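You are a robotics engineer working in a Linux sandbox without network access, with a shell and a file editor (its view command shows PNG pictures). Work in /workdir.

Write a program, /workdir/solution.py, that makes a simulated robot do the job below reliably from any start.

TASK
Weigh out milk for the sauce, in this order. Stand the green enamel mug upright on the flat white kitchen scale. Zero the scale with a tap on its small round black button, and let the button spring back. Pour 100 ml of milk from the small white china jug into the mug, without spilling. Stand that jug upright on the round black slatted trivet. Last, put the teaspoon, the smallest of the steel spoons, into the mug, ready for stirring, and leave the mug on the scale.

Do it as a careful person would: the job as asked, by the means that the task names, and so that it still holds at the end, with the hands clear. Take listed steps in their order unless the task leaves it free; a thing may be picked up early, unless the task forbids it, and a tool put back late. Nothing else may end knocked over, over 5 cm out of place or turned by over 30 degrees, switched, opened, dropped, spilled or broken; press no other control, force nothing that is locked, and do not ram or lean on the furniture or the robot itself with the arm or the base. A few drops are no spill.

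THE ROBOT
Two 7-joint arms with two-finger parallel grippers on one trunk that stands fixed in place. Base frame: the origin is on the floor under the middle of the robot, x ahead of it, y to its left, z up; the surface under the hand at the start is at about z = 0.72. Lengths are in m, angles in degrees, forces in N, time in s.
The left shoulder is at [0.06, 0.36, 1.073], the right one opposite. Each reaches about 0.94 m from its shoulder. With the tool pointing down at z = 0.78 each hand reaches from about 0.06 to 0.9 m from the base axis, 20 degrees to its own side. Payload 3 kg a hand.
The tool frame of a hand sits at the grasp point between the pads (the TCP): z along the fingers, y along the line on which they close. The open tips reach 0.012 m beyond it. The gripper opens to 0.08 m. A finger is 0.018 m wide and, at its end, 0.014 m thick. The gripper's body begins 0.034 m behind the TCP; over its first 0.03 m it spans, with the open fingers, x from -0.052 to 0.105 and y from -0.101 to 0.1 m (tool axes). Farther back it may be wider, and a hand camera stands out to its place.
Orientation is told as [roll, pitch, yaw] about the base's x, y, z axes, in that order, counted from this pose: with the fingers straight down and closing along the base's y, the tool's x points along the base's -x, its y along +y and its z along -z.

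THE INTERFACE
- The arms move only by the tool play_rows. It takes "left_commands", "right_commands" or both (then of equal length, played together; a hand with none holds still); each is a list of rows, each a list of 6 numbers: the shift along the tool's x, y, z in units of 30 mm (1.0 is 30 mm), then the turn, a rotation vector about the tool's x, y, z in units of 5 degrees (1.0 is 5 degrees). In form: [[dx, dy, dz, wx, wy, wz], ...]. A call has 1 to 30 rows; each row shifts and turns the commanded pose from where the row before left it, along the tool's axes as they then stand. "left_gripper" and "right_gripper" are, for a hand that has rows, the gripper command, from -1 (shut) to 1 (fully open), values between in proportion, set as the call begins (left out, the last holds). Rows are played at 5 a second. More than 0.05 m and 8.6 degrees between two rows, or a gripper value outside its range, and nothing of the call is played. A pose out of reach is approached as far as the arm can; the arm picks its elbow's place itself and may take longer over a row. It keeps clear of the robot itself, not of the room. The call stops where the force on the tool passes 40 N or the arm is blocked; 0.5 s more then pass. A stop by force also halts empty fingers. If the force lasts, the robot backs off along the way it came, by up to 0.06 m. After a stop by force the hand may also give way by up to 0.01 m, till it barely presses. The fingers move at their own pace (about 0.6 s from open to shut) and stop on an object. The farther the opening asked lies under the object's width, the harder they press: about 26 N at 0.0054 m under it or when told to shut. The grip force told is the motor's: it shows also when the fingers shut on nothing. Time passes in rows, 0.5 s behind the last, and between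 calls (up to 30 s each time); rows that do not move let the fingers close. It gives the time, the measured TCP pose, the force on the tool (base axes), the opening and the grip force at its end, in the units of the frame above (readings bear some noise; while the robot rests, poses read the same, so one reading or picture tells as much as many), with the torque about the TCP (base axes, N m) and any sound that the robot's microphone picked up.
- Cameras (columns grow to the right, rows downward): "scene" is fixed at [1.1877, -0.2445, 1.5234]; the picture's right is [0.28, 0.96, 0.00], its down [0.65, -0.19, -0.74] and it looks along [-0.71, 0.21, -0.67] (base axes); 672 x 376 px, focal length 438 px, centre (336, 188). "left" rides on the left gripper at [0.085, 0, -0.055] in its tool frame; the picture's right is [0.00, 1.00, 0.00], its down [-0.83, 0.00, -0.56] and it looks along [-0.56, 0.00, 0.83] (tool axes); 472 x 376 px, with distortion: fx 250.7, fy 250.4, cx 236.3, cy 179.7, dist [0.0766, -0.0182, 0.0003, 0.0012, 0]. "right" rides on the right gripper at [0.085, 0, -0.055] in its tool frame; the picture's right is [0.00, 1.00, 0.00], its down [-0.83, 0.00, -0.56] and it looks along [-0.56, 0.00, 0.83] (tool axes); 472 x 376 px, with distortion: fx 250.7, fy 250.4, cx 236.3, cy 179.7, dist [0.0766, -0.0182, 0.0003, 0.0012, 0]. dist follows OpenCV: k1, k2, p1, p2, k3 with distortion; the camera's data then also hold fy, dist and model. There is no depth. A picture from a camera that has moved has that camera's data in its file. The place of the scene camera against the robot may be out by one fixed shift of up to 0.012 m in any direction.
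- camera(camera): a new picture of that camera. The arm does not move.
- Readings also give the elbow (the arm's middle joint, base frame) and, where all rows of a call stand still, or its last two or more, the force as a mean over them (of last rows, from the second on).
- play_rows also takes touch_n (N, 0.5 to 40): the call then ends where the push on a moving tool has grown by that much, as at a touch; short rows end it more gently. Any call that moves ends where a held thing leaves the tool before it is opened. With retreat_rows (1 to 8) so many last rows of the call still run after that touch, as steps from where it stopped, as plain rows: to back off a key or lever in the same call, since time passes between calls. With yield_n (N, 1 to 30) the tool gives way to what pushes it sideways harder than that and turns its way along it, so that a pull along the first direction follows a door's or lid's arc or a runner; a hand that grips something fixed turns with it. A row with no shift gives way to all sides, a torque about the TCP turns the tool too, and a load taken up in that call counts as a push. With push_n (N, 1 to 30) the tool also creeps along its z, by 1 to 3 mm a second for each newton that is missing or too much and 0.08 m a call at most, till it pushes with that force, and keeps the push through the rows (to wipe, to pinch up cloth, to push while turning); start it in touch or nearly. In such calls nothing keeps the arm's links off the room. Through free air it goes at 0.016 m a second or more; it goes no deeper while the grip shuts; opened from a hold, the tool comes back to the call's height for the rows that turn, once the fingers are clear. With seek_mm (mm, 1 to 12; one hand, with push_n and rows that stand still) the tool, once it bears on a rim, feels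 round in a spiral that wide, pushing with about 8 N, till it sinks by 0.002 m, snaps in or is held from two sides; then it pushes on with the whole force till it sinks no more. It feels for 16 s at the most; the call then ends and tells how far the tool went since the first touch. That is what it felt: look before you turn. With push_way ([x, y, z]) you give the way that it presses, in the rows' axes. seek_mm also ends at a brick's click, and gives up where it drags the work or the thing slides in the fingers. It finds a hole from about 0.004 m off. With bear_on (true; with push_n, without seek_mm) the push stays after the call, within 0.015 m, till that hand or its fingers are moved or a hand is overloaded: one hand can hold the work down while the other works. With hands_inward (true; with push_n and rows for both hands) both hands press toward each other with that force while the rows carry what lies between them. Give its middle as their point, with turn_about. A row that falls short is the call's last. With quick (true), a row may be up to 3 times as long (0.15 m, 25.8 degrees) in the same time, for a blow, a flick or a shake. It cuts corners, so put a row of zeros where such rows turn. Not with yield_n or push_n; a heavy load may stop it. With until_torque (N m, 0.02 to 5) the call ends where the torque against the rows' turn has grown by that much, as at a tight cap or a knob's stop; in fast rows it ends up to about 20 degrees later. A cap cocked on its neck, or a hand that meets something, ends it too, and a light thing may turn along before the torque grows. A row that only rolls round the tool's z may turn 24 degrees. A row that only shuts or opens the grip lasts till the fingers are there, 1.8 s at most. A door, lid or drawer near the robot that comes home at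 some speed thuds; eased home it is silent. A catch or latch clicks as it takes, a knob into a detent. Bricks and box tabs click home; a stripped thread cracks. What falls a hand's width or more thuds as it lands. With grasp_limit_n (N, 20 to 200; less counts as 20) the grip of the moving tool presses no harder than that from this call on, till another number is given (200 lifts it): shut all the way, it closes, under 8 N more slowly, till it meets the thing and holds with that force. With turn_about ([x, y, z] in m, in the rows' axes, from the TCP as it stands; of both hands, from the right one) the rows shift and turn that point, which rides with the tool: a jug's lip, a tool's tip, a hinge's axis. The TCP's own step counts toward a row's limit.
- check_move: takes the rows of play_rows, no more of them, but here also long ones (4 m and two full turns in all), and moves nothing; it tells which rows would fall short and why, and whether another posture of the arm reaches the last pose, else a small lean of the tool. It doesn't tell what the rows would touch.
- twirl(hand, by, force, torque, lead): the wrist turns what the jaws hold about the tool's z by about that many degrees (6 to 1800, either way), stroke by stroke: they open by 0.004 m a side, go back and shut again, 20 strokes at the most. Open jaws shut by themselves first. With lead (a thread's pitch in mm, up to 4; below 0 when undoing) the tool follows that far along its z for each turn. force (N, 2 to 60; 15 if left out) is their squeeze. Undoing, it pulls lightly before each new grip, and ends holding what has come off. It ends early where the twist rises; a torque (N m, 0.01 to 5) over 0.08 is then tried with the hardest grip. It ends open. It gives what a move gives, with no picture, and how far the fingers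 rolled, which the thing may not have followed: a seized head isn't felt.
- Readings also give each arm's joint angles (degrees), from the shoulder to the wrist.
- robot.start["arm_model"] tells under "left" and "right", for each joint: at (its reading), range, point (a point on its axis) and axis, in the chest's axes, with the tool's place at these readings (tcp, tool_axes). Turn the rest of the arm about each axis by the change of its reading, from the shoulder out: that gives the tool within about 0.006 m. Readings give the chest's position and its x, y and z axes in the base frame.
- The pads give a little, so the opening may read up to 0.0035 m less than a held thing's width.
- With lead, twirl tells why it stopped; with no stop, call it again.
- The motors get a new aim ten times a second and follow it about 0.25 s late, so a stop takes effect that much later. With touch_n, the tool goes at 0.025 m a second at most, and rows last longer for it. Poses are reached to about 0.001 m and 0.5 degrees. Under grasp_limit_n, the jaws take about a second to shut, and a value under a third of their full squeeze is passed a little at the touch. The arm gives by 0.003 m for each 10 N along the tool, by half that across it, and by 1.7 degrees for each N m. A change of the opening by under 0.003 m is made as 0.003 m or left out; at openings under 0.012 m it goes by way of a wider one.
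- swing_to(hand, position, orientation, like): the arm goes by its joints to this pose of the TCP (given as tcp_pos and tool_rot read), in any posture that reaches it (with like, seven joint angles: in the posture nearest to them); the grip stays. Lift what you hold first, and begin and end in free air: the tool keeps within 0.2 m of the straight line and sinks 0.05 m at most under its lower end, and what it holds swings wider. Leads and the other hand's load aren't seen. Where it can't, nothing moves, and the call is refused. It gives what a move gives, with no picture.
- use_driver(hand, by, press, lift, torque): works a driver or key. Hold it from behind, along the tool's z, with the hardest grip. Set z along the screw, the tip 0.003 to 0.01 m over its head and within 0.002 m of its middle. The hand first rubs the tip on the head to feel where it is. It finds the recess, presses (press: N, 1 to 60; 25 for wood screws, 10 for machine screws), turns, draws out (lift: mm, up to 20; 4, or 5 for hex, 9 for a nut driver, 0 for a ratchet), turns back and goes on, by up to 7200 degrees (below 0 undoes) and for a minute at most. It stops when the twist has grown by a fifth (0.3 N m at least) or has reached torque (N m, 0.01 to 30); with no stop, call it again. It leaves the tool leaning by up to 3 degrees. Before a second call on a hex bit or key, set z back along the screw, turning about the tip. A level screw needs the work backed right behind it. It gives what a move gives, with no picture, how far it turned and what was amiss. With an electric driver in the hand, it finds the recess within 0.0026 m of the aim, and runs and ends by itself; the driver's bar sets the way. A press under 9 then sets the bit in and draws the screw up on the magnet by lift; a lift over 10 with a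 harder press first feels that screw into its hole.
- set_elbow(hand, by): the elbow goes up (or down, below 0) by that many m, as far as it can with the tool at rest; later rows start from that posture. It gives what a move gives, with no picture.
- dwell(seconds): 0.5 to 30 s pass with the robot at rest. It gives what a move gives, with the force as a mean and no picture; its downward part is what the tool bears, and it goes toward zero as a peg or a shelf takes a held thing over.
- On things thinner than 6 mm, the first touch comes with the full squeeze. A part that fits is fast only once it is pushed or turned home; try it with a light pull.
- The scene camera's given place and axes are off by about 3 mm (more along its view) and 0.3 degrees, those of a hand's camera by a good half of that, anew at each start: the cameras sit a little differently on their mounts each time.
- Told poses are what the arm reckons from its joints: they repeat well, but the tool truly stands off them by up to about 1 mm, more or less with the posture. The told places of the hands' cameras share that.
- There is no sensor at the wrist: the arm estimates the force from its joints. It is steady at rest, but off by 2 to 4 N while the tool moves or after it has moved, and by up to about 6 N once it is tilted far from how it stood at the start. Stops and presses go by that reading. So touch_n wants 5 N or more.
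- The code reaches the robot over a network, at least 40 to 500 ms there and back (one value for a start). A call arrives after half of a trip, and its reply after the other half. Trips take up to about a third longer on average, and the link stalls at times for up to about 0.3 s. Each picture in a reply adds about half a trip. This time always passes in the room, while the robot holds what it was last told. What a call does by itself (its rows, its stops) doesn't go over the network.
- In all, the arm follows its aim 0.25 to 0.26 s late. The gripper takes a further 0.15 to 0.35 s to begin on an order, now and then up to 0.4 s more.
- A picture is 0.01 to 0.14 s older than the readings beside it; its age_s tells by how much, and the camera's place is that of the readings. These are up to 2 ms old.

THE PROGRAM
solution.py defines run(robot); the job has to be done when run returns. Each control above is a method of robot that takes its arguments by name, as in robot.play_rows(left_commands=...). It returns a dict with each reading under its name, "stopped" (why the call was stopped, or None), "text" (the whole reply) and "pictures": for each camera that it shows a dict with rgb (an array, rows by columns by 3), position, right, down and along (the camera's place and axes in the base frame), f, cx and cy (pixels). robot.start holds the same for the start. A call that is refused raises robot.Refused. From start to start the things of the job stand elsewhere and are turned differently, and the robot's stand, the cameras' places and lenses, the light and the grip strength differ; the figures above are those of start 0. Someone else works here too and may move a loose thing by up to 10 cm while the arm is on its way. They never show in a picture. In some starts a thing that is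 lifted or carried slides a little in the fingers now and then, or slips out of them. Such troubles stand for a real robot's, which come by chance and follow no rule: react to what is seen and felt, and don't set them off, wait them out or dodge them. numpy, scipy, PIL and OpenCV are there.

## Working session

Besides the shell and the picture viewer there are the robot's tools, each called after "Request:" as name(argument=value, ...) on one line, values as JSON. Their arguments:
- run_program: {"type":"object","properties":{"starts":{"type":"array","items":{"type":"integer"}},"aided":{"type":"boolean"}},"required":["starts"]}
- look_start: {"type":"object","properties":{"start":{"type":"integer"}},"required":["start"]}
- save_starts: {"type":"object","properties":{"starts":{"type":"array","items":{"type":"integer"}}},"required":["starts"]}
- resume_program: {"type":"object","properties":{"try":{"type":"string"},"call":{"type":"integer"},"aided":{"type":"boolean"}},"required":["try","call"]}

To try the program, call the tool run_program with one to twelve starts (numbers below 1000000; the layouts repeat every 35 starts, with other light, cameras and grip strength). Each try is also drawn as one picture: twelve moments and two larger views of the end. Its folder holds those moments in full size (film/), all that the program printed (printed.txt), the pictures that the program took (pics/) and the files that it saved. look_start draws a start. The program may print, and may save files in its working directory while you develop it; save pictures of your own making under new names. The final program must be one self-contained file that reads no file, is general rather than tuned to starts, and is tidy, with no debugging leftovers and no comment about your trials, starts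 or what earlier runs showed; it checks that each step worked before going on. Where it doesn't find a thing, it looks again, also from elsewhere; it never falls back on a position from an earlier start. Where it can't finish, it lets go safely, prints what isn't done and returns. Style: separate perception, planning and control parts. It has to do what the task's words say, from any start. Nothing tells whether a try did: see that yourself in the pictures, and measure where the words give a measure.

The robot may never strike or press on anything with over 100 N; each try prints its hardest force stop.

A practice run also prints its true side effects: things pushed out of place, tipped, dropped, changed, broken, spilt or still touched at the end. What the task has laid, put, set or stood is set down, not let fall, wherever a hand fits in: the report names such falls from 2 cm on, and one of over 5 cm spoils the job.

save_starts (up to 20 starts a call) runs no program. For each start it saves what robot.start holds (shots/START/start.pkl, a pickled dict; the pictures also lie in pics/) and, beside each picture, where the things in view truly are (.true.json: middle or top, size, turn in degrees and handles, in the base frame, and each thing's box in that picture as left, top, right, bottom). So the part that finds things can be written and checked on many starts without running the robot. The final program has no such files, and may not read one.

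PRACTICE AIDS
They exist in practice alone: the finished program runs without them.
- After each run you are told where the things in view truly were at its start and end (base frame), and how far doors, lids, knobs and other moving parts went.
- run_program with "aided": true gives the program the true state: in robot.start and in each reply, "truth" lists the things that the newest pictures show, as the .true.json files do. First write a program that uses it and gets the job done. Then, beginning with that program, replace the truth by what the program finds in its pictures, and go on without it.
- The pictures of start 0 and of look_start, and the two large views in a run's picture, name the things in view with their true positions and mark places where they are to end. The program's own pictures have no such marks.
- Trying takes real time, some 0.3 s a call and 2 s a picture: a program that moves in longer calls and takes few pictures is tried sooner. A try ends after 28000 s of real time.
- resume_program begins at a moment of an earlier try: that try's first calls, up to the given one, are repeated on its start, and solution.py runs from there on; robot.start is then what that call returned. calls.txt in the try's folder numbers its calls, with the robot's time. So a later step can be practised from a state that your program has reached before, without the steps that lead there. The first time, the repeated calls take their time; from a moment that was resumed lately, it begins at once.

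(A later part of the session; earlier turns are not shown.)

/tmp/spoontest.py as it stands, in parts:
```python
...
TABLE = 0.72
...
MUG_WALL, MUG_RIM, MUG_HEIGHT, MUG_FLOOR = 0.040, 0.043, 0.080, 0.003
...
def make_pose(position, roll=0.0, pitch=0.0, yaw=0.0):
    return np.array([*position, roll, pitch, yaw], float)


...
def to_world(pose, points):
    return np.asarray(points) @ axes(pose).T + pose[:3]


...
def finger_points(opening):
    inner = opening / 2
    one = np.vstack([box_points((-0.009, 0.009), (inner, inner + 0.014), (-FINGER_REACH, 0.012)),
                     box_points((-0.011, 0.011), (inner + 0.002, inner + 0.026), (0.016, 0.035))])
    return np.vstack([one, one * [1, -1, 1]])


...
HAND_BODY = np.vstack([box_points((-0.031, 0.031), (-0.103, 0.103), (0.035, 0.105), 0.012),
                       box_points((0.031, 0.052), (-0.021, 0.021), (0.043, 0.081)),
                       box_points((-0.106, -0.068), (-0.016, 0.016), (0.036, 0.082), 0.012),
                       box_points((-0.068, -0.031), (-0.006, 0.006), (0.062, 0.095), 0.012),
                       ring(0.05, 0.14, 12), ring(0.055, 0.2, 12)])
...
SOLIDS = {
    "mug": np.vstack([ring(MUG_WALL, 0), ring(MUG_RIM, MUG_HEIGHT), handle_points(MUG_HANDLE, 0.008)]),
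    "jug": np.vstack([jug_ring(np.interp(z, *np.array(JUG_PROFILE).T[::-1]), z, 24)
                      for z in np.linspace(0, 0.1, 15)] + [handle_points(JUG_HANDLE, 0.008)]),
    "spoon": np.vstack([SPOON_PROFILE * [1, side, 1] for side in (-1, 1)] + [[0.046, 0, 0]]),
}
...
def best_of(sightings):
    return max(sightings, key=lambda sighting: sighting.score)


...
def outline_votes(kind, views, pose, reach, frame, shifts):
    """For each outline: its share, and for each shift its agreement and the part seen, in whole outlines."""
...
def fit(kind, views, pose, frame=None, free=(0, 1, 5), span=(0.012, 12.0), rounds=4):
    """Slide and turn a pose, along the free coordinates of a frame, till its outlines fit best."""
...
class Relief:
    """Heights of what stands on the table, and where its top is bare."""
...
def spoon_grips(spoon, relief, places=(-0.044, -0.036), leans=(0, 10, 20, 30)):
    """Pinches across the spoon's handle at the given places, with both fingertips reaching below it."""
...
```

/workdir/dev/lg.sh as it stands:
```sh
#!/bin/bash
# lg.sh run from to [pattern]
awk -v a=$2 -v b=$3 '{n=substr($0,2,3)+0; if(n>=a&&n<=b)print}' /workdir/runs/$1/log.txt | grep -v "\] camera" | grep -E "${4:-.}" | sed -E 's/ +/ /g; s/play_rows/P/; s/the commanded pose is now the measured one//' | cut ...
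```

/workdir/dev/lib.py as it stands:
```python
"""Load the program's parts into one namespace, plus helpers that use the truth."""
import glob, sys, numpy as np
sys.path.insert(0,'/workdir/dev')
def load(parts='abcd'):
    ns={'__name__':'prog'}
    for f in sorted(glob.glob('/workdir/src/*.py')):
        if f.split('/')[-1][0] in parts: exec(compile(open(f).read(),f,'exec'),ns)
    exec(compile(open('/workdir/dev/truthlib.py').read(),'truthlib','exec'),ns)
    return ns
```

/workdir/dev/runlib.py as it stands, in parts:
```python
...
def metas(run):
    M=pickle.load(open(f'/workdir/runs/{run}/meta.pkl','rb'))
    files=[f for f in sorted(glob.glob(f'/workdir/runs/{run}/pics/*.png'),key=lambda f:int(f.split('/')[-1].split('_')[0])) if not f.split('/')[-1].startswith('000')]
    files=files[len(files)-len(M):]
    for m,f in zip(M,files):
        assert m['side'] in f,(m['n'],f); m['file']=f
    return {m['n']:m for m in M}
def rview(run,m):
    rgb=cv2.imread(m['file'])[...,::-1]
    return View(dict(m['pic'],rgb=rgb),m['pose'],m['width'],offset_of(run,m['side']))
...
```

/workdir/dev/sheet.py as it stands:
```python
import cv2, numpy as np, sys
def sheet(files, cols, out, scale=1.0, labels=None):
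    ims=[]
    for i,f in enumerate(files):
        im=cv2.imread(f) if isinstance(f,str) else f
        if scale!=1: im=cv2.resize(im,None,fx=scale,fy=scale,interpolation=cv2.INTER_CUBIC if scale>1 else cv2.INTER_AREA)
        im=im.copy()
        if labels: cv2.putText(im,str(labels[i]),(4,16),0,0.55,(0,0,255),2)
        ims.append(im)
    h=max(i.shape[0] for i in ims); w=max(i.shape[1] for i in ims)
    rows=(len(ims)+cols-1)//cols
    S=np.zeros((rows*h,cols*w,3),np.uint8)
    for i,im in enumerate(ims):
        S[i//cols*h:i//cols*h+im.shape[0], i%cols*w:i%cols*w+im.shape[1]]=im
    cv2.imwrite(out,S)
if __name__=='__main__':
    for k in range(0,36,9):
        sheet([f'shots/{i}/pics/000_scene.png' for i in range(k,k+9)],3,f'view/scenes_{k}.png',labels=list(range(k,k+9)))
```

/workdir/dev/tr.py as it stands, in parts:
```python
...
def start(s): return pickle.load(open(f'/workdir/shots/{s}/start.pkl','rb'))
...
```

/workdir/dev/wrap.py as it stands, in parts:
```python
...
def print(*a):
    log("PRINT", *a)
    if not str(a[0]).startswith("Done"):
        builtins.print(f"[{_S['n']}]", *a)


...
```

View /workdir/view/a.png

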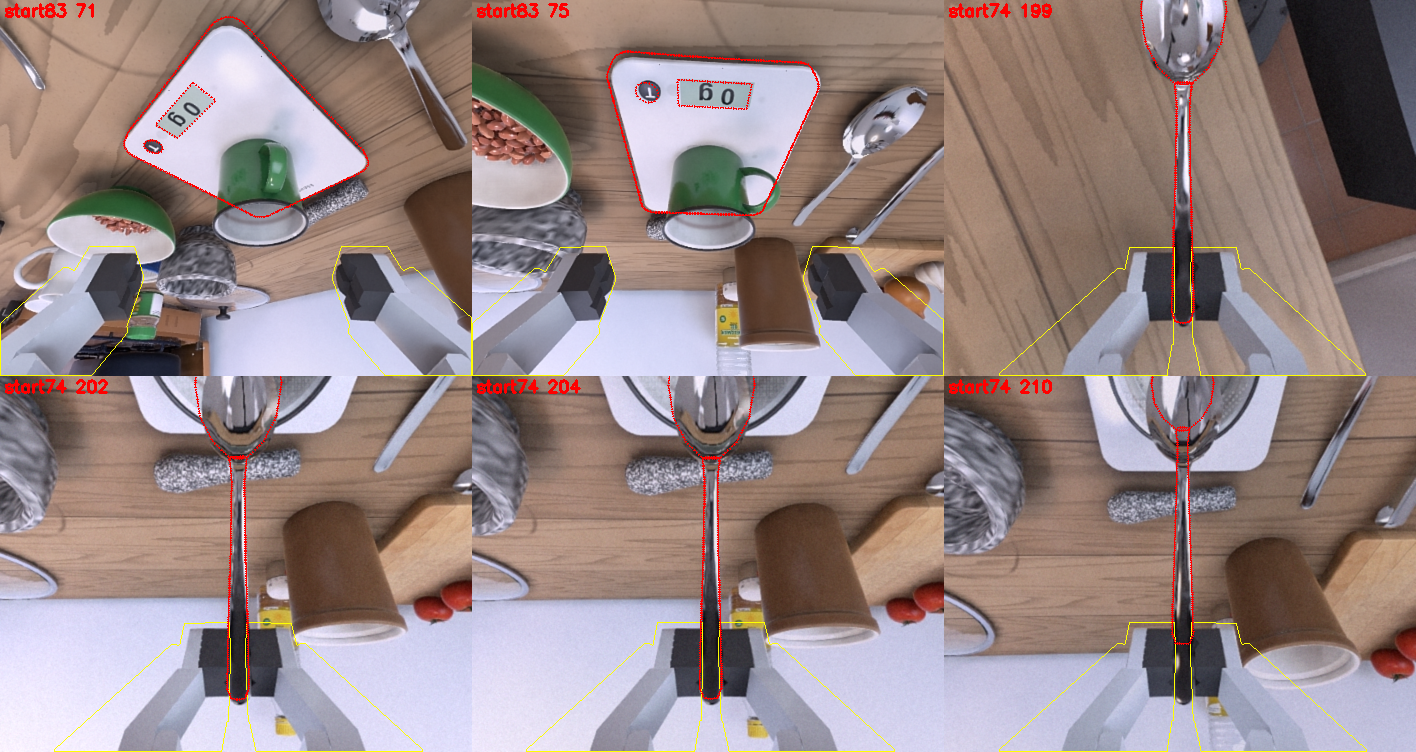

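```bash
cd /workdir/dev && cat > t_flip.py <<'E'
from runlib import *
run='017_start83'; M=metas(run); m=M[75]; v=rview(run,m)
p=m['things']['scale']
for name,q in (('kept',best_of(fit('scale',[v],p,span=s) for s in ((0.012,12.),(0.003,3.))).pose),('flip',np.array([0.629,0.147,0.72,0,0,-179.33]))):
    print(name,q,[(s,a.round(2),b.round(2)) for s,a,b in outline_votes('scale',[v],q,0.002,q,np.zeros((1,6)))])
E
python t_flip.py; cat t_track.py
```

```text
kept [ 0.6288  0.1469  0.72    0.     -0.      0.3213] [(0.76, array([0.77]), array([1.])), (0.12, array([0.18]), array([1.])), (0.12, array([0.39]), array([1.]))]
flip [   0.629    0.147    0.72     0.       0.    -179.33 ] [(0.76, array([0.77]), array([1.])), (0.12, array([0.58]), array([1.])), (0.12, array([0.39]), array([1.]))]
"""Track benchmark: t_track.py kind shift_mm every runs..."""
from runlib import *
import time
kind,shift,every=sys.argv[1],float(sys.argv[2])/1000,int(sys.argv[3])
rng=np.random.default_rng(0); res=[]; k=0
for pat in sys.argv[4:]:
  for d in sorted(glob.glob(f'/workdir/runs/{pat}*')):
    run=d.split('/')[-1]; M=metas(run); S=states_from_log(run); L=open(d+'/log.txt').read()
    seen={int(n) for n in re.findall(r'\[ *(\d+) +[\d.]+\] +SEE '+kind,L)}
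    for n,m in M.items():
        t=m['truth'].get(TRUE_NAMES[kind])
        if n not in seen or t is None or len(m['things'])<5 or (m['load'] and m['load'][1]==kind) or (kind!='trivet' and 'foot_top_z' not in t): continue
        if kind in('mug','jug') and t.get('tilt',0)>3: continue
        k+=1
        if k%every: continue
        p=true_pose(m['truth'],kind)
        if kind=='spoon': p[2]=TABLE if p[2]<0.73 else p[2]
        v=masked(run,m,S); part=sum(s*x for s,_,x in outline_votes(kind,[v],p,0.002,p,np.zeros((1,6))))[0]
        sc=Scene(); sc.missing=[]; sc.things.update(m['things'])
        sc.things[kind]=p+np.r_[shift*heading(rng.uniform(0,360)),0,0,rng.uniform(-1,1)*(3 if shift<0.01 else 180)]
        got=[]; ad=sc._adopt
        sc._adopt=lambda k_,s,b:(got.append(s),ad(k_,s,b))[1]
        t0=time.time(); ok=sc.track(kind,v); s=got[0]
        e=flat_distance(s.pose,p)*1000; a=0 if kind=='trivet' else abs(wrap(s.pose[5]-p[5]))
        slant=np.degrees(np.arctan2(flat_distance(v.origin,p),v.origin[2]-p[2]-0.04))
        bad=(not ok) or e>7 or a>12
        res.append((bad,ok,s.score,time.time()-t0))
        if bad: print(run,n,'ok' if ok else 'LOST',f'score {s.score:.2f} e {e:.0f} a {a:.0f} part {part:.2f} slant {slant:.0f} z {p[2]:.3f} true {refit(kind,v,p).score:.2f}',flush=True)
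r=np.array(res,float); print(kind,len(r),'bad',r[:,0].sum(),'scores',np.percentile(r[r[:,0]==0,2],(0,5,25,50)).round(2),'t',r[:,3].mean().round(1))
```

```bash
cd /workdir/dev && cat > t_sg2.py <<'E'
from lib import load
globals().update(load('abc'))
np.set_printoptions(precision=0,suppress=True,linewidth=200)
flat=Relief(np.full(Relief.SHAPE,TABLE),np.ones(Relief.SHAPE,bool))
sp=make_pose((0.5,0,TABLE))
for facing in (180,0):
  for x in (-0.012,-0.022,-0.032,-0.044):
    row=[]
    for lean in (0,10,20,30,40):
        g=[g for g in spoon_grips(sp,flat,(x,),(lean,)) if g.hand[3]==0 and g.hand[5]==facing][0]
        hand=to_world(g.hand,np.vstack([HAND_BODY,finger_points(0.018)])); gaps=[]
        for slope in (56,62,68,74):
            pose=make_pose((0,0,0),pitch=slope); points=to_world(pose,SOLIDS['spoon'])
            sunk=points[points[:,2]<points[:,2].min()+MUG_HEIGHT]; room=np.sqrt((MUG_WALL-0.007)**2-sunk[:,1]**2)
            pose[:3]=(room-sunk[:,0]).min(),0,MUG_FLOOR+0.002-points[:,2].min()
            a=to_world(pose,hand); gaps.append(np.hypot(np.hypot(a[:,0],a[:,1])-MUG_WALL,np.maximum(0,a[:,2]-MUG_HEIGHT)).min()*1000)
        row.append(f'{lean}: {np.array(gaps)} tb{1000*(to_world(g.hand,HAND_BODY)[:,2].min()):.0f}')
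    print(facing,x,*row,sep=' | ')
E
python t_sg2.py
```

```text
180 | -0.012 | 0: [1. 0. 1. 0.] tb48 | 10: [1. 2. 3. 4.] tb43 | 20: [4. 7. 9. 9.] tb37 | 30: [ 5. 10. 14. 11.] tb27 | 40: [ 5. 10. 15. 12.] tb15
180 | -0.022 | 0: [2. 2. 3. 8.] tb48 | 10: [ 2.  6.  8. 13.] tb43 | 20: [ 2. 10. 17. 17.] tb37 | 30: [ 1. 10. 17. 17.] tb27 | 40: [ 1. 10. 17. 17.] tb15
180 | -0.032 | 0: [1. 5. 4. 8.] tb48 | 10: [ 3. 11. 15. 17.] tb43 | 20: [ 4. 13. 19. 22.] tb37 | 30: [ 6. 15. 20. 22.] tb27 | 40: [ 7. 16. 21. 23.] tb15
180 | -0.044 | 0: [ 1.  4. 10. 15.] tb48 | 10: [ 3. 11. 18. 25.] tb43 | 20: [10. 18. 25. 30.] tb37 | 30: [12. 20. 27. 31.] tb27 | 40: [15. 23. 29. 33.] tb15
0 | -0.012 | 0: [0. 0. 1. 0.] tb48 | 10: [1. 2. 3. 4.] tb31 | 20: [4. 7. 9. 9.] tb12 | 30: [ 5. 10. 14. 11.] tb-6 | 40: [ 5. 10. 15. 12.] tb-25
0 | -0.022 | 0: [1. 2. 3. 8.] tb48 | 10: [ 2.  6.  8. 13.] tb31 | 20: [ 2. 10. 17. 17.] tb12 | 30: [ 1. 10. 17. 17.] tb-6 | 40: [ 1. 10. 17. 17.] tb-25
0 | -0.032 | 0: [0. 2. 4. 8.] tb48 | 10: [ 3. 11. 15. 17.] tb31 | 20: [ 4. 13. 19. 22.] tb12 | 30: [ 6. 15. 20. 22.] tb-6 | 40: [ 7. 16. 21. 23.] tb-25
0 | -0.044 | 0: [ 1.  2.  9. 15.] tb48 | 10: [ 7. 15. 19. 26.] tb31 | 20: [10. 18. 25. 30.] tb12 | 30: [12. 20. 27. 31.] tb-6 | 40: [15. 23. 29. 33.] tb-25
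```

```bash
cd /workdir && ls runs | tail -8; ls runs/018_start79 runs/019_start79; sed -n 38,52p runs/018_start79/calls.txt | cut -c1-260; echo; sed -n 38,50p runs/019_start79/calls.txt | cut -c1-260; cat runs/018_start79/printed.txt | head -30
```

```text
017_start84
017_start86
017_start88
018_start71
018_start79
018_start80
018_start83
019_start79
runs/018_start79:
calls.txt
film
film.png
pics
printed.txt
solution.py

runs/019_start79:
calls.txt
film
film.png
log.txt
meta.pkl
pics
printed.txt
solution.py
38 93.7 s play_rows
39 93.8 s camera
40 95.6 s play_rows
41 98.4 s play_rows
42 100.2 s play_rows
43 103.2 s play_rows
44 103.2 s camera
45 106.0 s play_rows
46 111.3 s swing_to

38 91.9 s play_rows
39 92.0 s camera
40 93.7 s play_rows
41 96.7 s play_rows
42 98.5 s play_rows
43 101.5 s play_rows
44 101.5 s camera
the spoon is not in view
Traceback (most recent call last):
  File "solution.py", line 1924, in run
    w.enter(w.planner.rank(side, [Option(0, np.array([w.planner.arms[side].entry(g), raised(g, 0.1), g]), None)]))
    ~~~~~~~^^^^^^^^^^^^^^^^^^^^^^^^^^^^^^^^^^^^^^^^^^^^^^^^^^^^^^^^^^^^^^^^^^^^^^^^^^^^^^^^^^^^^^^^^^^^^^^^^^^^^^^
  File "solution.py", line 1457, in enter
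    raise Setback("the arms find no way there")
<run_path>.Setback: the arms find no way there
```

```bash
cd /workdir && tail -42 runs/018_start79/solution.py; W=260 dev/lg.sh 019_start79 20 50
```

```text
    w.calibrate(); w.find_missing()
    relief = w.scene.relief(without="spoon")
    spot = min(relief.free_spots(0.085), key=lambda s: flat_distance(s, (0.45, 0.3)))
    goals = [standing_goal(spot, 0.0)]
    for _ in range(3):
        try:
            w.find_missing()
            w._pick("spoon", w.planner.hauls("spoon", w.things["spoon"], any_spoon_grips(w.things["spoon"], relief), lambda *_: goals, relief))
            w.set_aside(goals); break
        except Setback as e: print(e)
    side = "left"
    def tru():
        r = rig._call("camera", camera=side)
        t = [t for t in r["truth"] if t["name"] == "teaspoon"]
        return t[0] if t else None
    def grip(x, lean):
        hand = make_pose((x - FINGER_REACH * np.sin(np.radians(lean)), 0, 0), 0, lean, 180)
        hand[2] = 0.0005 - to_world(hand, finger_points(0.028))[:, 2].min()
        return hand
    spoon = w.things["spoon"]
    g = compose(spoon, grip(-0.022, 25))
    w.enter(w.planner.rank(side, [Option(0, np.array([w.planner.arms[side].entry(g), raised(g, 0.1), g]), None)]))
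    rig.move(side, raised(g, 0.06), opening=0.028)
    for x, roll in [(-0.012, 18), (-0.022, 18), (-0.022, -18), (-0.032, -18), (-0.032, 18), (-0.012, -18), (-0.022, 18), (-0.044, 0), (-0.022, 0)]:
        t = tru()
        if not t: print("lost"); break
        spoon = make_pose((*t["centre"][:2], TABLE), yaw=t["yaw"]); hand = grip(x, 25); g = compose(spoon, hand)
        rig.move(side, raised(g, 0.03), speed=0.1, opening=0.028); rig.move(side, g, speed=0.025, touch_n=8)
        wd = rig.set_opening(side, 0); out = [f"x {x} tilt0 {t['tilt']} w {wd} g {rig.readings['left_grasp_force']}"]
        home = make_pose(spot, yaw=0)
        ok = wd > 0.0005 and rig.move(side, raised(g, 0.02), speed=0.04)
        if ok:
            t = tru(); out.append(f"lift {t and t['tilt']}")
            ok = rig.move(side, compose(make_pose(spot + 0.09 * UP, pitch=62), hand), compose(raised(home, 0.02), hand), speed=0.08, spin=25)
            rig.wait(8)
            t = tru(); out.append(f"back {t and t['tilt']} w {rig.width(side)} ok {ok}")
        if ok and rig.width(side) > 0.0005:
            r = roll if t["tilt"] < 8 else 0
            rig.move(side, compose(make_pose(spot + 0.006 * UP, roll=r), hand), speed=0.03)
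        rig.set_opening(side, 0.028)
        rig.move(side, raised(compose(home, hand), 0.05), speed=0.08)
        print(*out)
[ 20 62.1] swing_to left 0 {} -> [0.4391, 0.3391, 0.9998, -0.1, 24.3, -3.2] w 0.08 g 0.1 F [2.2, 0.6, 0.4] q [10, -9, -7, 137, -1, 76, 1] 
[ 20 62.1] PLAN left 0.0 of 6 [ 10. -9. -7. 137. -1. 76. 1.]
[ 21 64.4] P left 5 {'left_gripper': 1.0} -> [0.3847, 0.3421, 0.9305, -0.1, 24.3, -3.2] w 0.08 g 0.1 F [0.6, 0.2, 1.2] q [10, -11, -7, 151, -1, 64, 1] 
[ 22 64.4] SEE spoon 0.84 [ 0.381 0.344 0.72 0. -0. 127.64 ] err [ 1.4 -0.5 0. ] [0. 0. 0.6] tilt 0
[ 23 68.1] P left 7 {} -> [0.4403, 0.3391, 1.0008, -0.1, 24.4, -3.2] w 0.08 g 0.0 F [0.4, 0.1, -0.1] q [10, -9, -6, 137, -1, 76, 1] 
[ 24 70.9] swing_to left 0 {} -> [0.4387, 0.3263, 1.0001, 0.0, 30.0, -52.1] w 0.08 g 0.1 F [-0.4, 0.1, -0.1] q [83, -24, -66, 137, -35, 85, -14] 
[ 24 70.9] PLAN left 7.0 of 2 [ -0.016 0. 0.015 0. 30. 180. ] [ 87. -27. -68. 137. -37. 87. -12.]
[ 25 72.9] P left 7 {'left_gripper': -0.30000000000000004} -> [0.3914, 0.3315, 0.8346, -0.1, 30.2, -52.5] w 0.028 g 0.0 F [-0.2, 0.2, 0.0] q [121, -18, -111, 150, -43, 58, -6] 
[ 26 72.9] SEE spoon 0.88 [ 0.382 0.343 0.72 0. -0. 127.607] err [ 1.5 -1.2 0. ] [0. 0. 0.6] tilt 0
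[ 27 75.0] P left 6 {'left_gripper': -0.30000000000000004} -> [0.3909, 0.3305, 0.7704, -0.1, 30.1, -52.5] w 0.028 g 0.1 F [0.3, 0.3, -0.7] q [133, -32, -127, 146, -58, 58, 5] 
[ 28 75.0] SEE spoon 0.89 [ 0.381 0.343 0.72 0. -0. 127.486] err [ 1.2 -1.1 0. ] [0. 0. 0.5] tilt 0
[ 29 77.8] P left 10 {'touch_n': 8} -> [0.3912, 0.3308, 0.735, -0.1, 30.1, -52.9] w 0.028 g 0.0 F [0.3, 0.9, 0.3] q [138, -38, -133, 144, -64, 57, 9] 
[ 30 79.6] P left 4 {'left_gripper': -1.0} -> [0.3913, 0.3308, 0.7349, -0.1, 30.1, -52.9] w 0.0063 g 28.1 F [0.5, 1.1, 0.2] q [138, -38, -133, 144, -64, 57, 9] 
[ 31 79.6] HOLD spoon 0.71 [ -0.014 -0. 0.027 -0. 20.843 180. ] err [-0.5 1.1 -9.4] [ 0.1 -9.3 -0.9] tilt 1
[ 32 81.7] P left 5 {} -> [0.3909, 0.3309, 0.7555, -0.1, 30.1, -52.9] w 0.0063 g 28.2 F [-0.6, 0.3, -1.0] q [136, -34, -130, 145, -60, 57, 7] 
[ 33 81.7] HOLD spoon 0.85 [ -0.014 -0. 0.027 -0. 20.843 180. ] err [-0.9 1.2 -8.8] [ 0.1 -9.3 -0.9] tilt 1
[ 34 83.8] P left 6 {} -> [0.3907, 0.3306, 0.7853, -0.1, 30.1, -52.9] w 0.0063 g 27.9 F [0.8, 0.9, -1.9] q [131, -29, -124, 147, -55, 58, 3] 
[ 35 83.8] HOLD spoon 0.87 [ -0.014 -0. 0.027 -0. 20.843 180. ] err [-0.1 0.9 -9. ] [ 0.1 -9.3 -0.9] tilt 1
[ 36 88.9] P left 21 {} -> [0.4436, 0.2802, 0.8305, 0.0, 30.0, -179.9] w 0.0063 g 28.3 F [-2.5, 1.3, 0.1] q [126, -14, -124, 152, -136, 16, -48] 
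[ 37 88.9] HOLD spoon 0.89 [ -0.014 -0. 0.027 -0. 20.843 180. ] err [ 1.5 -1.8 -8.9] [-0. -9.2 0.1] tilt 1
[ 38 91.9] P left 11 {} -> [0.4433, 0.2803, 0.7608, 0.0, 30.0, -180.0] w 0.0063 g 28.0 F [-1.5, 0.9, 0.0] q [131, -32, -132, 150, -143, 30, -50] 
[ 39 91.9] HOLD spoon 0.89 [ -0.014 -0. 0.027 -0. 20.843 180. ] err [ 1.2 -1.7 -8.6] [-0. -9.2 0. ] tilt 1
[ 40 93.7] P left 5 {'touch_n': 8} -> [0.4437, 0.2806, 0.7478, 0.0, 30.0, -180.0] w 0.0063 g 28.4 F [-1.7, 1.0, 0.9] q [133, -35, -134, 149, -145, 32, -49] 
[ 41 96.7] P left 12 {'touch_n': 6} -> [0.4439, 0.2808, 0.7354, 0.0, 30.0, -179.9] w 0.0063 g 28.2 F [-2.8, 1.4, 4.1] q [134, -38, -136, 148, -146, 34, -49] STOP stopped in row 12 (left hand): the force on the tool changed by as much as was asked; the commande
[ 41 96.7] move short [-0. 0.001 0.003 -0. 0. 0.1 ]
[ 42 98.5] P left 4 {'left_gripper': -0.30000000000000004} -> [0.4439, 0.2807, 0.7354, 0.0, 30.0, -179.9] w 0.0283 g 0.0 F [-1.1, 0.7, 0.8] q [134, -38, -136, 148, -146, 34, -49] 
[ 43 101.5] P left 12 {} -> [0.4258, 0.2799, 0.8309, 0.0, 29.9, -179.9] w 0.0283 g 0.1 F [-0.9, 0.6, -0.6] q [123, -12, -120, 155, -138, 16, -44] 
[ 44 101.5] SEE spoon 0.91 [ 0.46 0.281 0.72 0. -0. -0.032] err [-0.2 -1.4 0. ] [ 0. 0. -0.] tilt 0
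```

View /workdir/runs/018_start79/film.png

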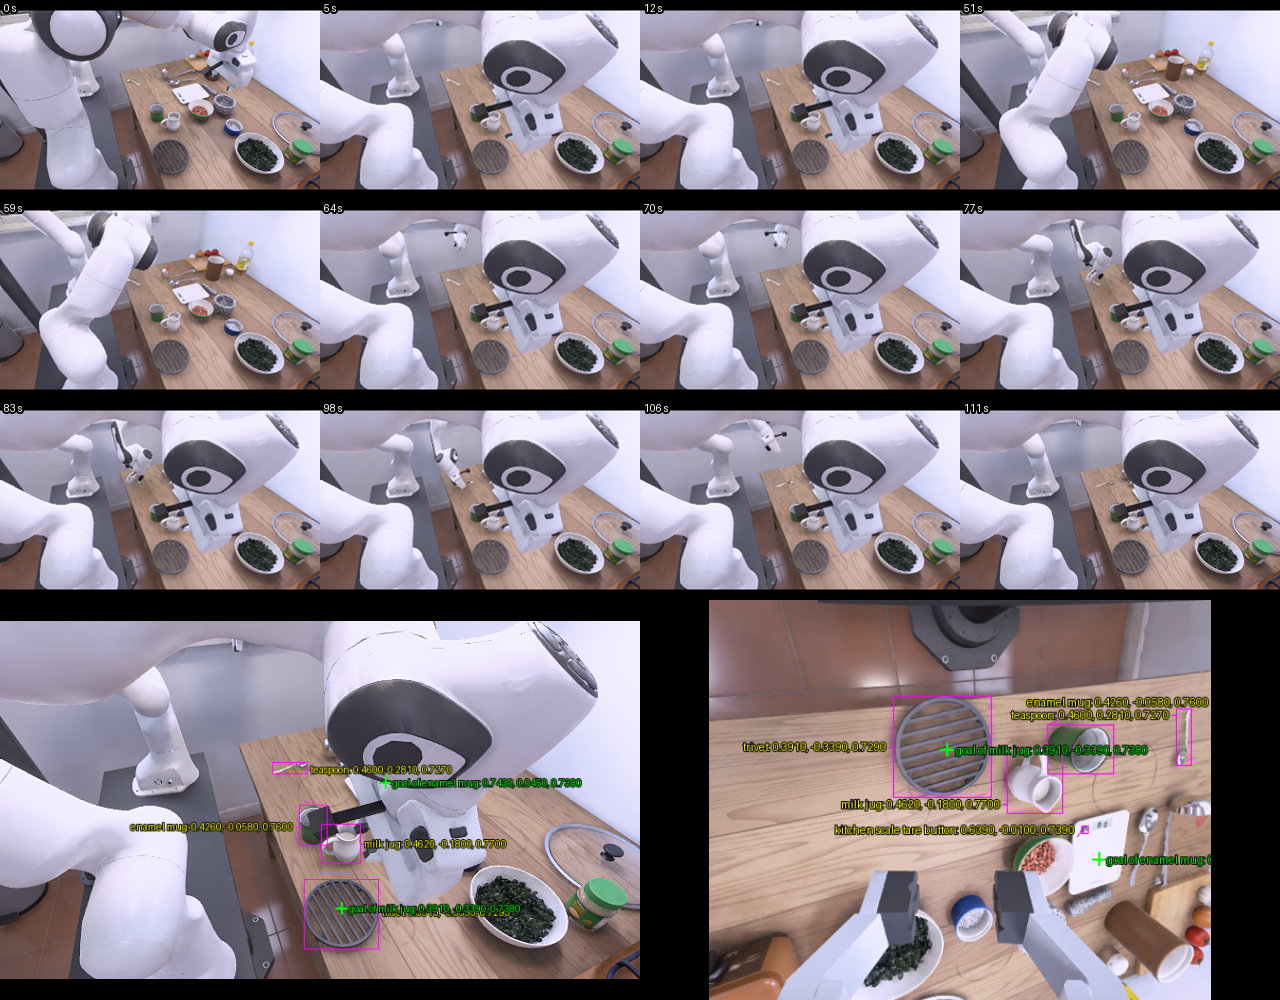

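```bash
cd /workdir && cat > solution.py <<'E'
def run(robot):
    print(robot.start["text"][:1200])
    print(robot.start.get("stopped"))
E
```

```text
(no output)
```

Request:
resume_program(try="018_start79", call=45)

```text
start 79: the program ran to its end; ended at 106 s after 0 calls; force stops 1, the hardest at 40 N; side effects: none; picture: runs/020_start79/film.png
truly, at the start (base frame, m): enamel mug middle [0.426, -0.058, 0.76], turned 77.0 degrees; kitchen scale pan top [0.743, 0.045, 0.738], turned -90.0 degrees; kitchen scale tare button middle [0.639, -0.01, 0.739], slid to -0.0 (shut 0.0, open 0.002); milk jug middle [0.462, -0.18, 0.77], turned 180.0 degrees; trivet top [0.391, -0.339, 0.738], turned -84.0 degrees; teaspoon middle [0.38, 0.344, 0.727], turned 127.0 degrees; groundnut bowl middle [0.675, -0.15, 0.754], turned 180.0 degrees; salt dish middle [0.785, -0.32, 0.743], turned 180.0 degrees; mortar middle [0.825, -0.175, 0.765], turned 180.0 degrees; ladle middle [0.76, 0.3, 0.764], turned 180.0 degrees; bowl of boiled managu middle [0.755, -0.5, 0.76], turned 180.0 degrees; serving spoon middle [0.76, 0.2, 0.731], turned 180.0 degrees; trivet middle [0.391, -0.339, 0.729], turned -84.0 degrees
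truly, at the end (base frame, m): enamel mug middle [0.426, -0.058, 0.76], turned 77.0 degrees; kitchen scale pan top [0.743, 0.045, 0.738], turned -90.0 degrees; kitchen scale tare button middle [0.639, -0.01, 0.739], slid to -0.0 (shut 0.0, open 0.002); milk jug middle [0.462, -0.18, 0.77], turned 180.0 degrees; trivet top [0.391, -0.339, 0.738], turned -84.0 degrees; teaspoon middle [0.46, 0.281, 0.727], turned 0.0 degrees; ladle middle [0.76, 0.3, 0.764], turned 180.0 degrees; serving spoon middle [0.76, 0.2, 0.731], turned 180.0 degrees; trivet middle [0.391, -0.339, 0.729], turned -84.0 degrees
truly, parts that move: kitchen scale tare button slides from 0 (shut) to 2 (open) mm: -0 at the start, -0 to -0 on the way, -0 at the end
t: 106.0
left_tcp_pos: [0.4307, 0.2783, 1.0002]
left_tool_rot: [-0.4, 29.8, 179.9]
left_force: [-1.1, 0.8, -0.8]
left_moment: [-0.13, -0.36, -0.05]
left_gripper_width: 0.0283
left_grasp_force: 0.1
left_joint angles: [134.8, 25.3, -132.9, 146.0, -141.2, -25.9, -27.4]
left_elbow: [0.0431, 0.258, 1.3828]
right_tcp_pos: [0.3601, -0.45, 1.1302]
right_tool_rot: [20.1, 13.9, 0.2]
right_force: [-1.3, -0.2, -0.2]
right_moment: [-0.09, -0.01, 0.01]
right_gripper_width: 0.028
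right_grasp_force: 0.0
right_joint angles: [-7.4, -32.0, -14.7, 138.5, 6.9, 92.1, -17.3]
right_elbow: [-0.042, -0.368, 1.383]
left joints allow a turn about the tool's z of: [200.0, -160.0]
chest position: [0.0, 0.0, 1.0731]
chest axes: [[1.0, 0.0, -0.0001], [0.0, 1.0, 0.0], [0.0001, 0.0, 1.0]]
stops so far: 1, the hardest at 40 N
None
```

Request:
resume_program(try="018_start79", call=46)

```text
start 79: the program ran to its end; ended at 111 s after 0 calls; force stops 0; side effects: none; picture: runs/021_start79/film.png
truly, at the start (base frame, m): enamel mug middle [0.426, -0.058, 0.76], turned 77.0 degrees; kitchen scale pan top [0.743, 0.045, 0.738], turned -90.0 degrees; kitchen scale tare button middle [0.639, -0.01, 0.739], slid to -0.0 (shut 0.0, open 0.002); milk jug middle [0.462, -0.18, 0.77], turned 180.0 degrees; trivet top [0.391, -0.339, 0.738], turned -84.0 degrees; teaspoon middle [0.38, 0.344, 0.727], turned 127.0 degrees; groundnut bowl middle [0.675, -0.15, 0.754], turned 180.0 degrees; salt dish middle [0.785, -0.32, 0.743], turned 180.0 degrees; mortar middle [0.825, -0.175, 0.765], turned 180.0 degrees; ladle middle [0.76, 0.3, 0.764], turned 180.0 degrees; bowl of boiled managu middle [0.755, -0.5, 0.76], turned 180.0 degrees; serving spoon middle [0.76, 0.2, 0.731], turned 180.0 degrees; trivet middle [0.391, -0.339, 0.729], turned -84.0 degrees
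truly, at the end (base frame, m): enamel mug middle [0.426, -0.058, 0.76], turned 77.0 degrees; kitchen scale pan top [0.743, 0.045, 0.738], turned -90.0 degrees; kitchen scale tare button middle [0.639, -0.01, 0.739], slid to -0.0 (shut 0.0, open 0.002); milk jug middle [0.462, -0.18, 0.77], turned 180.0 degrees; trivet top [0.391, -0.339, 0.738], turned -84.0 degrees; teaspoon middle [0.46, 0.281, 0.727], turned 0.0 degrees; trivet middle [0.391, -0.339, 0.729], turned -84.0 degrees
truly, parts that move: kitchen scale tare button slides from 0 (shut) to 2 (open) mm: -0 at the start, -0 to -0 on the way, -0 at the end
t: 111.3
left_tcp_pos: [0.36, 0.45, 1.1295]
left_tool_rot: [-19.9, 13.9, 0.3]
left_force: [1.5, 0.4, -0.2]
left_moment: [-0.07, 0.16, -0.16]
left_gripper_width: 0.0283
left_grasp_force: 0.1
left_joint angles: [-7.1, -32.2, -14.9, 138.7, 6.7, 91.8, -16.7]
left_elbow: [-0.0429, 0.369, 1.3828]
right_tcp_pos: [0.3601, -0.45, 1.1302]
right_tool_rot: [20.1, 13.9, 0.2]
right_force: [-1.4, 0.1, 0.3]
right_moment: [-0.08, -0.03, -0.12]
right_gripper_width: 0.028
right_grasp_force: 0.0
right_joint angles: [-7.4, -32.0, -14.7, 138.6, 6.9, 92.1, -17.3]
right_elbow: [-0.042, -0.368, 1.383]
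chest position: [0.0, 0.0, 1.0731]
chest axes: [[1.0, 0.0, -0.0001], [0.0, 1.0, 0.0], [0.0001, 0.0, 1.0]]
stops so far: 1, the hardest at 40 N
None
```

```bash
cd /workdir && paste <(cut -d' ' -f1,2,4 runs/018_start79/calls.txt) <(cut -d' ' -f2,4 runs/019_start79/calls.txt) | awk '{printf "%s %s %.1f %.1f; ", $1,$3,$2-p,$4-q; p=$2;q=$4} END{print ""}'; W=260 dev/lg.sh 019_start79 1 19 | tail -22; cat runs/019_start79/printed.txt
```

```text
1 swing_to 2.6 2.1; 2 camera 0.1 0.1; 3 swing_to 2.0 1.9; 4 camera 0.1 0.1; 5 camera 0.1 0.1; 6 camera 0.2 0.1; 7 play_rows 3.5 2.8; 8 camera 0.1 0.1; 9 play_rows 3.6 2.9; 10 play_rows 2.8 2.7; 11 camera 0.0 0.1; 12 play_rows 2.9 2.8; 13 swing_to 33.0 33.0; 14 play_rows 2.0 2.0; 15 camera 0.0 0.1; 16 play_rows 2.0 2.0; 17 camera 0.1 0.1; 18 play_rows 3.8 3.8; 19 swing_to 3.0 3.1; 20 swing_to 2.1 2.2; 21 play_rows 2.3 2.3; 22 camera 0.1 0.1; 23 play_rows 3.6 3.6; 24 swing_to 2.8 2.8; 25 play_rows 2.0 2.0; 26 camera 0.1 0.0; 27 play_rows 2.0 2.1; 28 camera 0.1 0.0; 29 play_rows 2.9 2.8; 30 play_rows 1.7 1.8; 31 camera 0.1 0.3; 32 play_rows 1.8 1.8; 33 camera 0.0 0.0; 34 play_rows 2.1 2.1; 35 camera 0.1 0.1; 36 play_rows 5.0 5.0; 37 camera 0.0 0.0; 38 play_rows 3.0 3.0; 39 camera 0.1 0.1; 40 play_rows 1.8 1.7; 41 play_rows 2.8 3.0; 42 play_rows 1.8 1.8; 43 play_rows 3.0 3.0; 44 camera 0.0 0.0; 45 play_rows 2.8 -101.5; 46 swing_to 5.3 0.0; 
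[ 1 2.1] swing_to left 0 {} -> [0.3595, 0.4503, 1.1296, -20.0, 13.9, 0.0] w 0.08 g 0.1 F [1.8, 1.2, 0.5] q [-7, -32, -15, 139, 7, 92, -17] 
[ 3 4.1] swing_to right 0 {} -> [0.3597, -0.4501, 1.1304, 20.0, 13.8, 0.0] w 0.08 g 0.1 F [0.0, -0.4, 1.3] q [-7, -32, -15, 139, 7, 92, -17] 
[ 7 7.2] P left 11 {} -> [0.4502, 0.1391, 1.0602, 6.2, 22.1, 0.2] w 0.08 g 0.2 F [0.2, 1.7, 0.5] q [9, -3, 18, 121, 5, 85, 25] 
[ 9 10.2] P left 11 {} -> [0.3598, 0.4496, 1.1296, -20.3, 14.1, -0.1] w 0.08 g 0.1 F [1.8, -1.0, -0.3] q [-7, -32, -15, 138, 7, 92, -17] 
[ 10 12.9] P right 11 {} -> [0.4496, -0.1394, 1.0591, -6.2, 22.3, 0.0] w 0.08 g 0.1 F [-1.2, -0.2, 0.2] q [9, -3, 18, 121, 5, 85, 24] 
[ 12 15.8] P right 11 {} -> [0.3602, -0.4505, 1.1297, 20.0, 14.2, 0.0] w 0.08 g 0.2 F [-1.0, 1.1, 1.0] q [-7, -32, -15, 138, 7, 92, -17] 
[ 12 15.8] SEE scale 0.86 [ 0.727 0.044 0.72 0. -0. -0.551] notruth
[ 12 15.8] SEE trivet 0.67 [ 0.391 -0.339 0.72 0. -0. 0. ] err [-0.5 0.1 0. ] [0. 0. 0.] tilt 0
[ 12 15.8] SEE mug 0.65 [ 0.423 -0.073 0.72 0. -0. 76.576] err [1.1 0.3 0. ] [ 0. 0. -0.4] tilt 0
[ 12 15.8] SEE jug 0.78 [ 0.48 -0.18 0.72 0. -0. -0.158] err [0.8 0.1 0. ] [ 0. 0. -0.2] tilt 0
[ 12 15.8] SEE spoon 0.74 [ 0.382 0.343 0.72 0. -0. 127.68 ] err [ 2. -1.1 0. ] [0. 0. 0.7] tilt 0
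[ 13 48.8] swing_to right 0 {} -> [0.3787, 0.3073, 0.9994, 0.1, -19.8, 127.7] w 0.08 g 0.0 F [0.5, -0.7, 1.3] q [24, 46, 51, 83, -19, 56, -56] 
[ 13 48.8] PLAN right 5.0 of 3 [ -0.014 0. 0.015 0. -20. 0. ] [ 24. 46. 51. 83. -18. 56. -57.]
[ 14 50.8] P right 7 {'right_gripper': -0.30000000000000004} -> [0.3908, 0.3327, 0.8351, -0.1, -20.1, 127.9] w 0.028 g 0.1 F [-0.5, 0.0, 2.8] q [32, 63, 42, 76, -24, 46, -59] 
[ 15 50.8] SEE spoon 0.74 [ 0.382 0.342 0.72 0. -0. 127.346] err [ 1.8 -1.7 0. ] [0. 0. 0.3] tilt 0
[ 16 52.9] P right 6 {'right_gripper': -0.30000000000000004} -> [0.3904, 0.3318, 0.7701, -0.1, -20.1, 127.4] w 0.028 g 0.0 F [-0.9, -0.1, 3.4] q [34, 69, 39, 73, -25, 42, -59] 
[ 17 52.9] SEE spoon 0.45 [ 0.38 0.343 0.72 0. -0. 128.121] err [-0.4 -0.6 0. ] [0. 0. 1.1] tilt 0
[ 17 52.9] PRINT the spoon is not in view
[ 18 56.8] P right 11 {} -> [0.3796, 0.3076, 0.9999, -0.1, -20.0, 127.4] w 0.028 g 0.1 F [-0.6, 0.7, 0.0] q [24, 46, 51, 84, -19, 56, -56] 
[ 19 59.9] swing_to right 0 {} -> [0.3594, -0.4504, 1.1306, 20.1, 13.8, -0.1] w 0.028 g 0.1 F [0.7, 1.5, 1.7] q [-8, -32, -15, 139, 7, 92, -17] 
[17] the spoon is not in view
```

```bash
cd /workdir && cat > solution.py <<'E'
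def run(robot):
    print([l for l in robot.start["text"].splitlines() if "stop" in l or "left_tcp" in l or "left_force" in l], robot.start.get("stopped"))
E
```

```text
(no output)
```

Request:
resume_program(try="018_start79", call=19)

```text
start 79: the program ran to its end; ended at 62 s after 0 calls; force stops 0; side effects: none; picture: runs/022_start79/film.png
truly, at the start (base frame, m): enamel mug middle [0.426, -0.058, 0.76], turned 77.0 degrees; kitchen scale pan top [0.743, 0.045, 0.738], turned -90.0 degrees; kitchen scale tare button middle [0.639, -0.01, 0.739], slid to -0.0 (shut 0.0, open 0.002); milk jug middle [0.462, -0.18, 0.77], turned 180.0 degrees; trivet top [0.391, -0.339, 0.738], turned -84.0 degrees; teaspoon middle [0.38, 0.344, 0.727], turned 127.0 degrees; groundnut bowl middle [0.675, -0.15, 0.754], turned 180.0 degrees; salt dish middle [0.785, -0.32, 0.743], turned 180.0 degrees; mortar middle [0.825, -0.175, 0.765], turned 180.0 degrees; ladle middle [0.76, 0.3, 0.764], turned 180.0 degrees; bowl of boiled managu middle [0.755, -0.5, 0.76], turned 180.0 degrees; serving spoon middle [0.76, 0.2, 0.731], turned 180.0 degrees; trivet middle [0.391, -0.339, 0.729], turned -84.0 degrees
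truly, at the end (base frame, m): enamel mug middle [0.426, -0.058, 0.76], turned 77.0 degrees; kitchen scale pan top [0.743, 0.045, 0.738], turned -90.0 degrees; kitchen scale tare button middle [0.639, -0.01, 0.739], slid to -0.0 (shut 0.0, open 0.002); milk jug middle [0.462, -0.18, 0.77], turned 180.0 degrees; trivet top [0.391, -0.339, 0.738], turned -84.0 degrees; teaspoon middle [0.38, 0.344, 0.727], turned 127.0 degrees; trivet middle [0.391, -0.339, 0.729], turned -84.0 degrees
truly, parts that move: kitchen scale tare button slides from 0 (shut) to 2 (open) mm: -0 at the start, -0 to -0 on the way, -0 at the end
['left_tcp_pos: [0.36, 0.4501, 1.1294]', 'left_force: [1.4, 0.3, 0.3]'] None
```

Request:
resume_program(try="018_start79", call=41)

```text
start 79: the program ran to its end; ended at 98 s after 0 calls; force stops 1, the hardest at 40 N; side effects: teaspoon is still touched; picture: runs/023_start79/film.png
truly, at the start (base frame, m): enamel mug middle [0.426, -0.058, 0.76], turned 77.0 degrees; kitchen scale pan top [0.743, 0.045, 0.738], turned -90.0 degrees; kitchen scale tare button middle [0.639, -0.01, 0.739], slid to -0.0 (shut 0.0, open 0.002); milk jug middle [0.462, -0.18, 0.77], turned 180.0 degrees; trivet top [0.391, -0.339, 0.738], turned -84.0 degrees; teaspoon middle [0.38, 0.344, 0.727], turned 127.0 degrees; groundnut bowl middle [0.675, -0.15, 0.754], turned 180.0 degrees; salt dish middle [0.785, -0.32, 0.743], turned 180.0 degrees; mortar middle [0.825, -0.175, 0.765], turned 180.0 degrees; ladle middle [0.76, 0.3, 0.764], turned 180.0 degrees; bowl of boiled managu middle [0.755, -0.5, 0.76], turned 180.0 degrees; serving spoon middle [0.76, 0.2, 0.731], turned 180.0 degrees; trivet middle [0.391, -0.339, 0.729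], turned -84.0 degrees
truly, at the end (base frame, m): enamel mug middle [0.426, -0.058, 0.76], turned 77.0 degrees; kitchen scale pan top [0.743, 0.045, 0.738], turned -90.0 degrees; kitchen scale tare button middle [0.639, -0.01, 0.739], slid to -0.0 (shut 0.0, open 0.002); milk jug middle [0.462, -0.18, 0.77], turned 180.0 degrees; trivet top [0.391, -0.339, 0.738], turned -84.0 degrees; teaspoon middle [0.46, 0.281, 0.727], turned 0.0 degrees; ladle middle [0.76, 0.3, 0.764], turned 180.0 degrees; serving spoon middle [0.76, 0.2, 0.731], turned 180.0 degrees; kitchen scale middle [0.725, 0.045, 0.729], turned -90.0 degrees; trivet middle [0.391, -0.339, 0.729], turned -84.0 degrees
truly, parts that move: kitchen scale tare button slides from 0 (shut) to 2 (open) mm: -0 at the start, -0 to -0 on the way, -0 at the end
['left_tcp_pos: [0.4434, 0.2799, 0.7352]', 'left_force: [-2.3, 0.7, 0.4]', 'stops so far: 1, the hardest at 40 N', 'stopped in row 11 (left hand): the force on the tool passed its limit at 40 N (the readings are from after the stop); the commanded pose is now the measured one'] stopped in row 11 (left hand): the force on the tool passed its limit at 40 N (the readings are from after the stop); the commanded pose is now the measured one
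```

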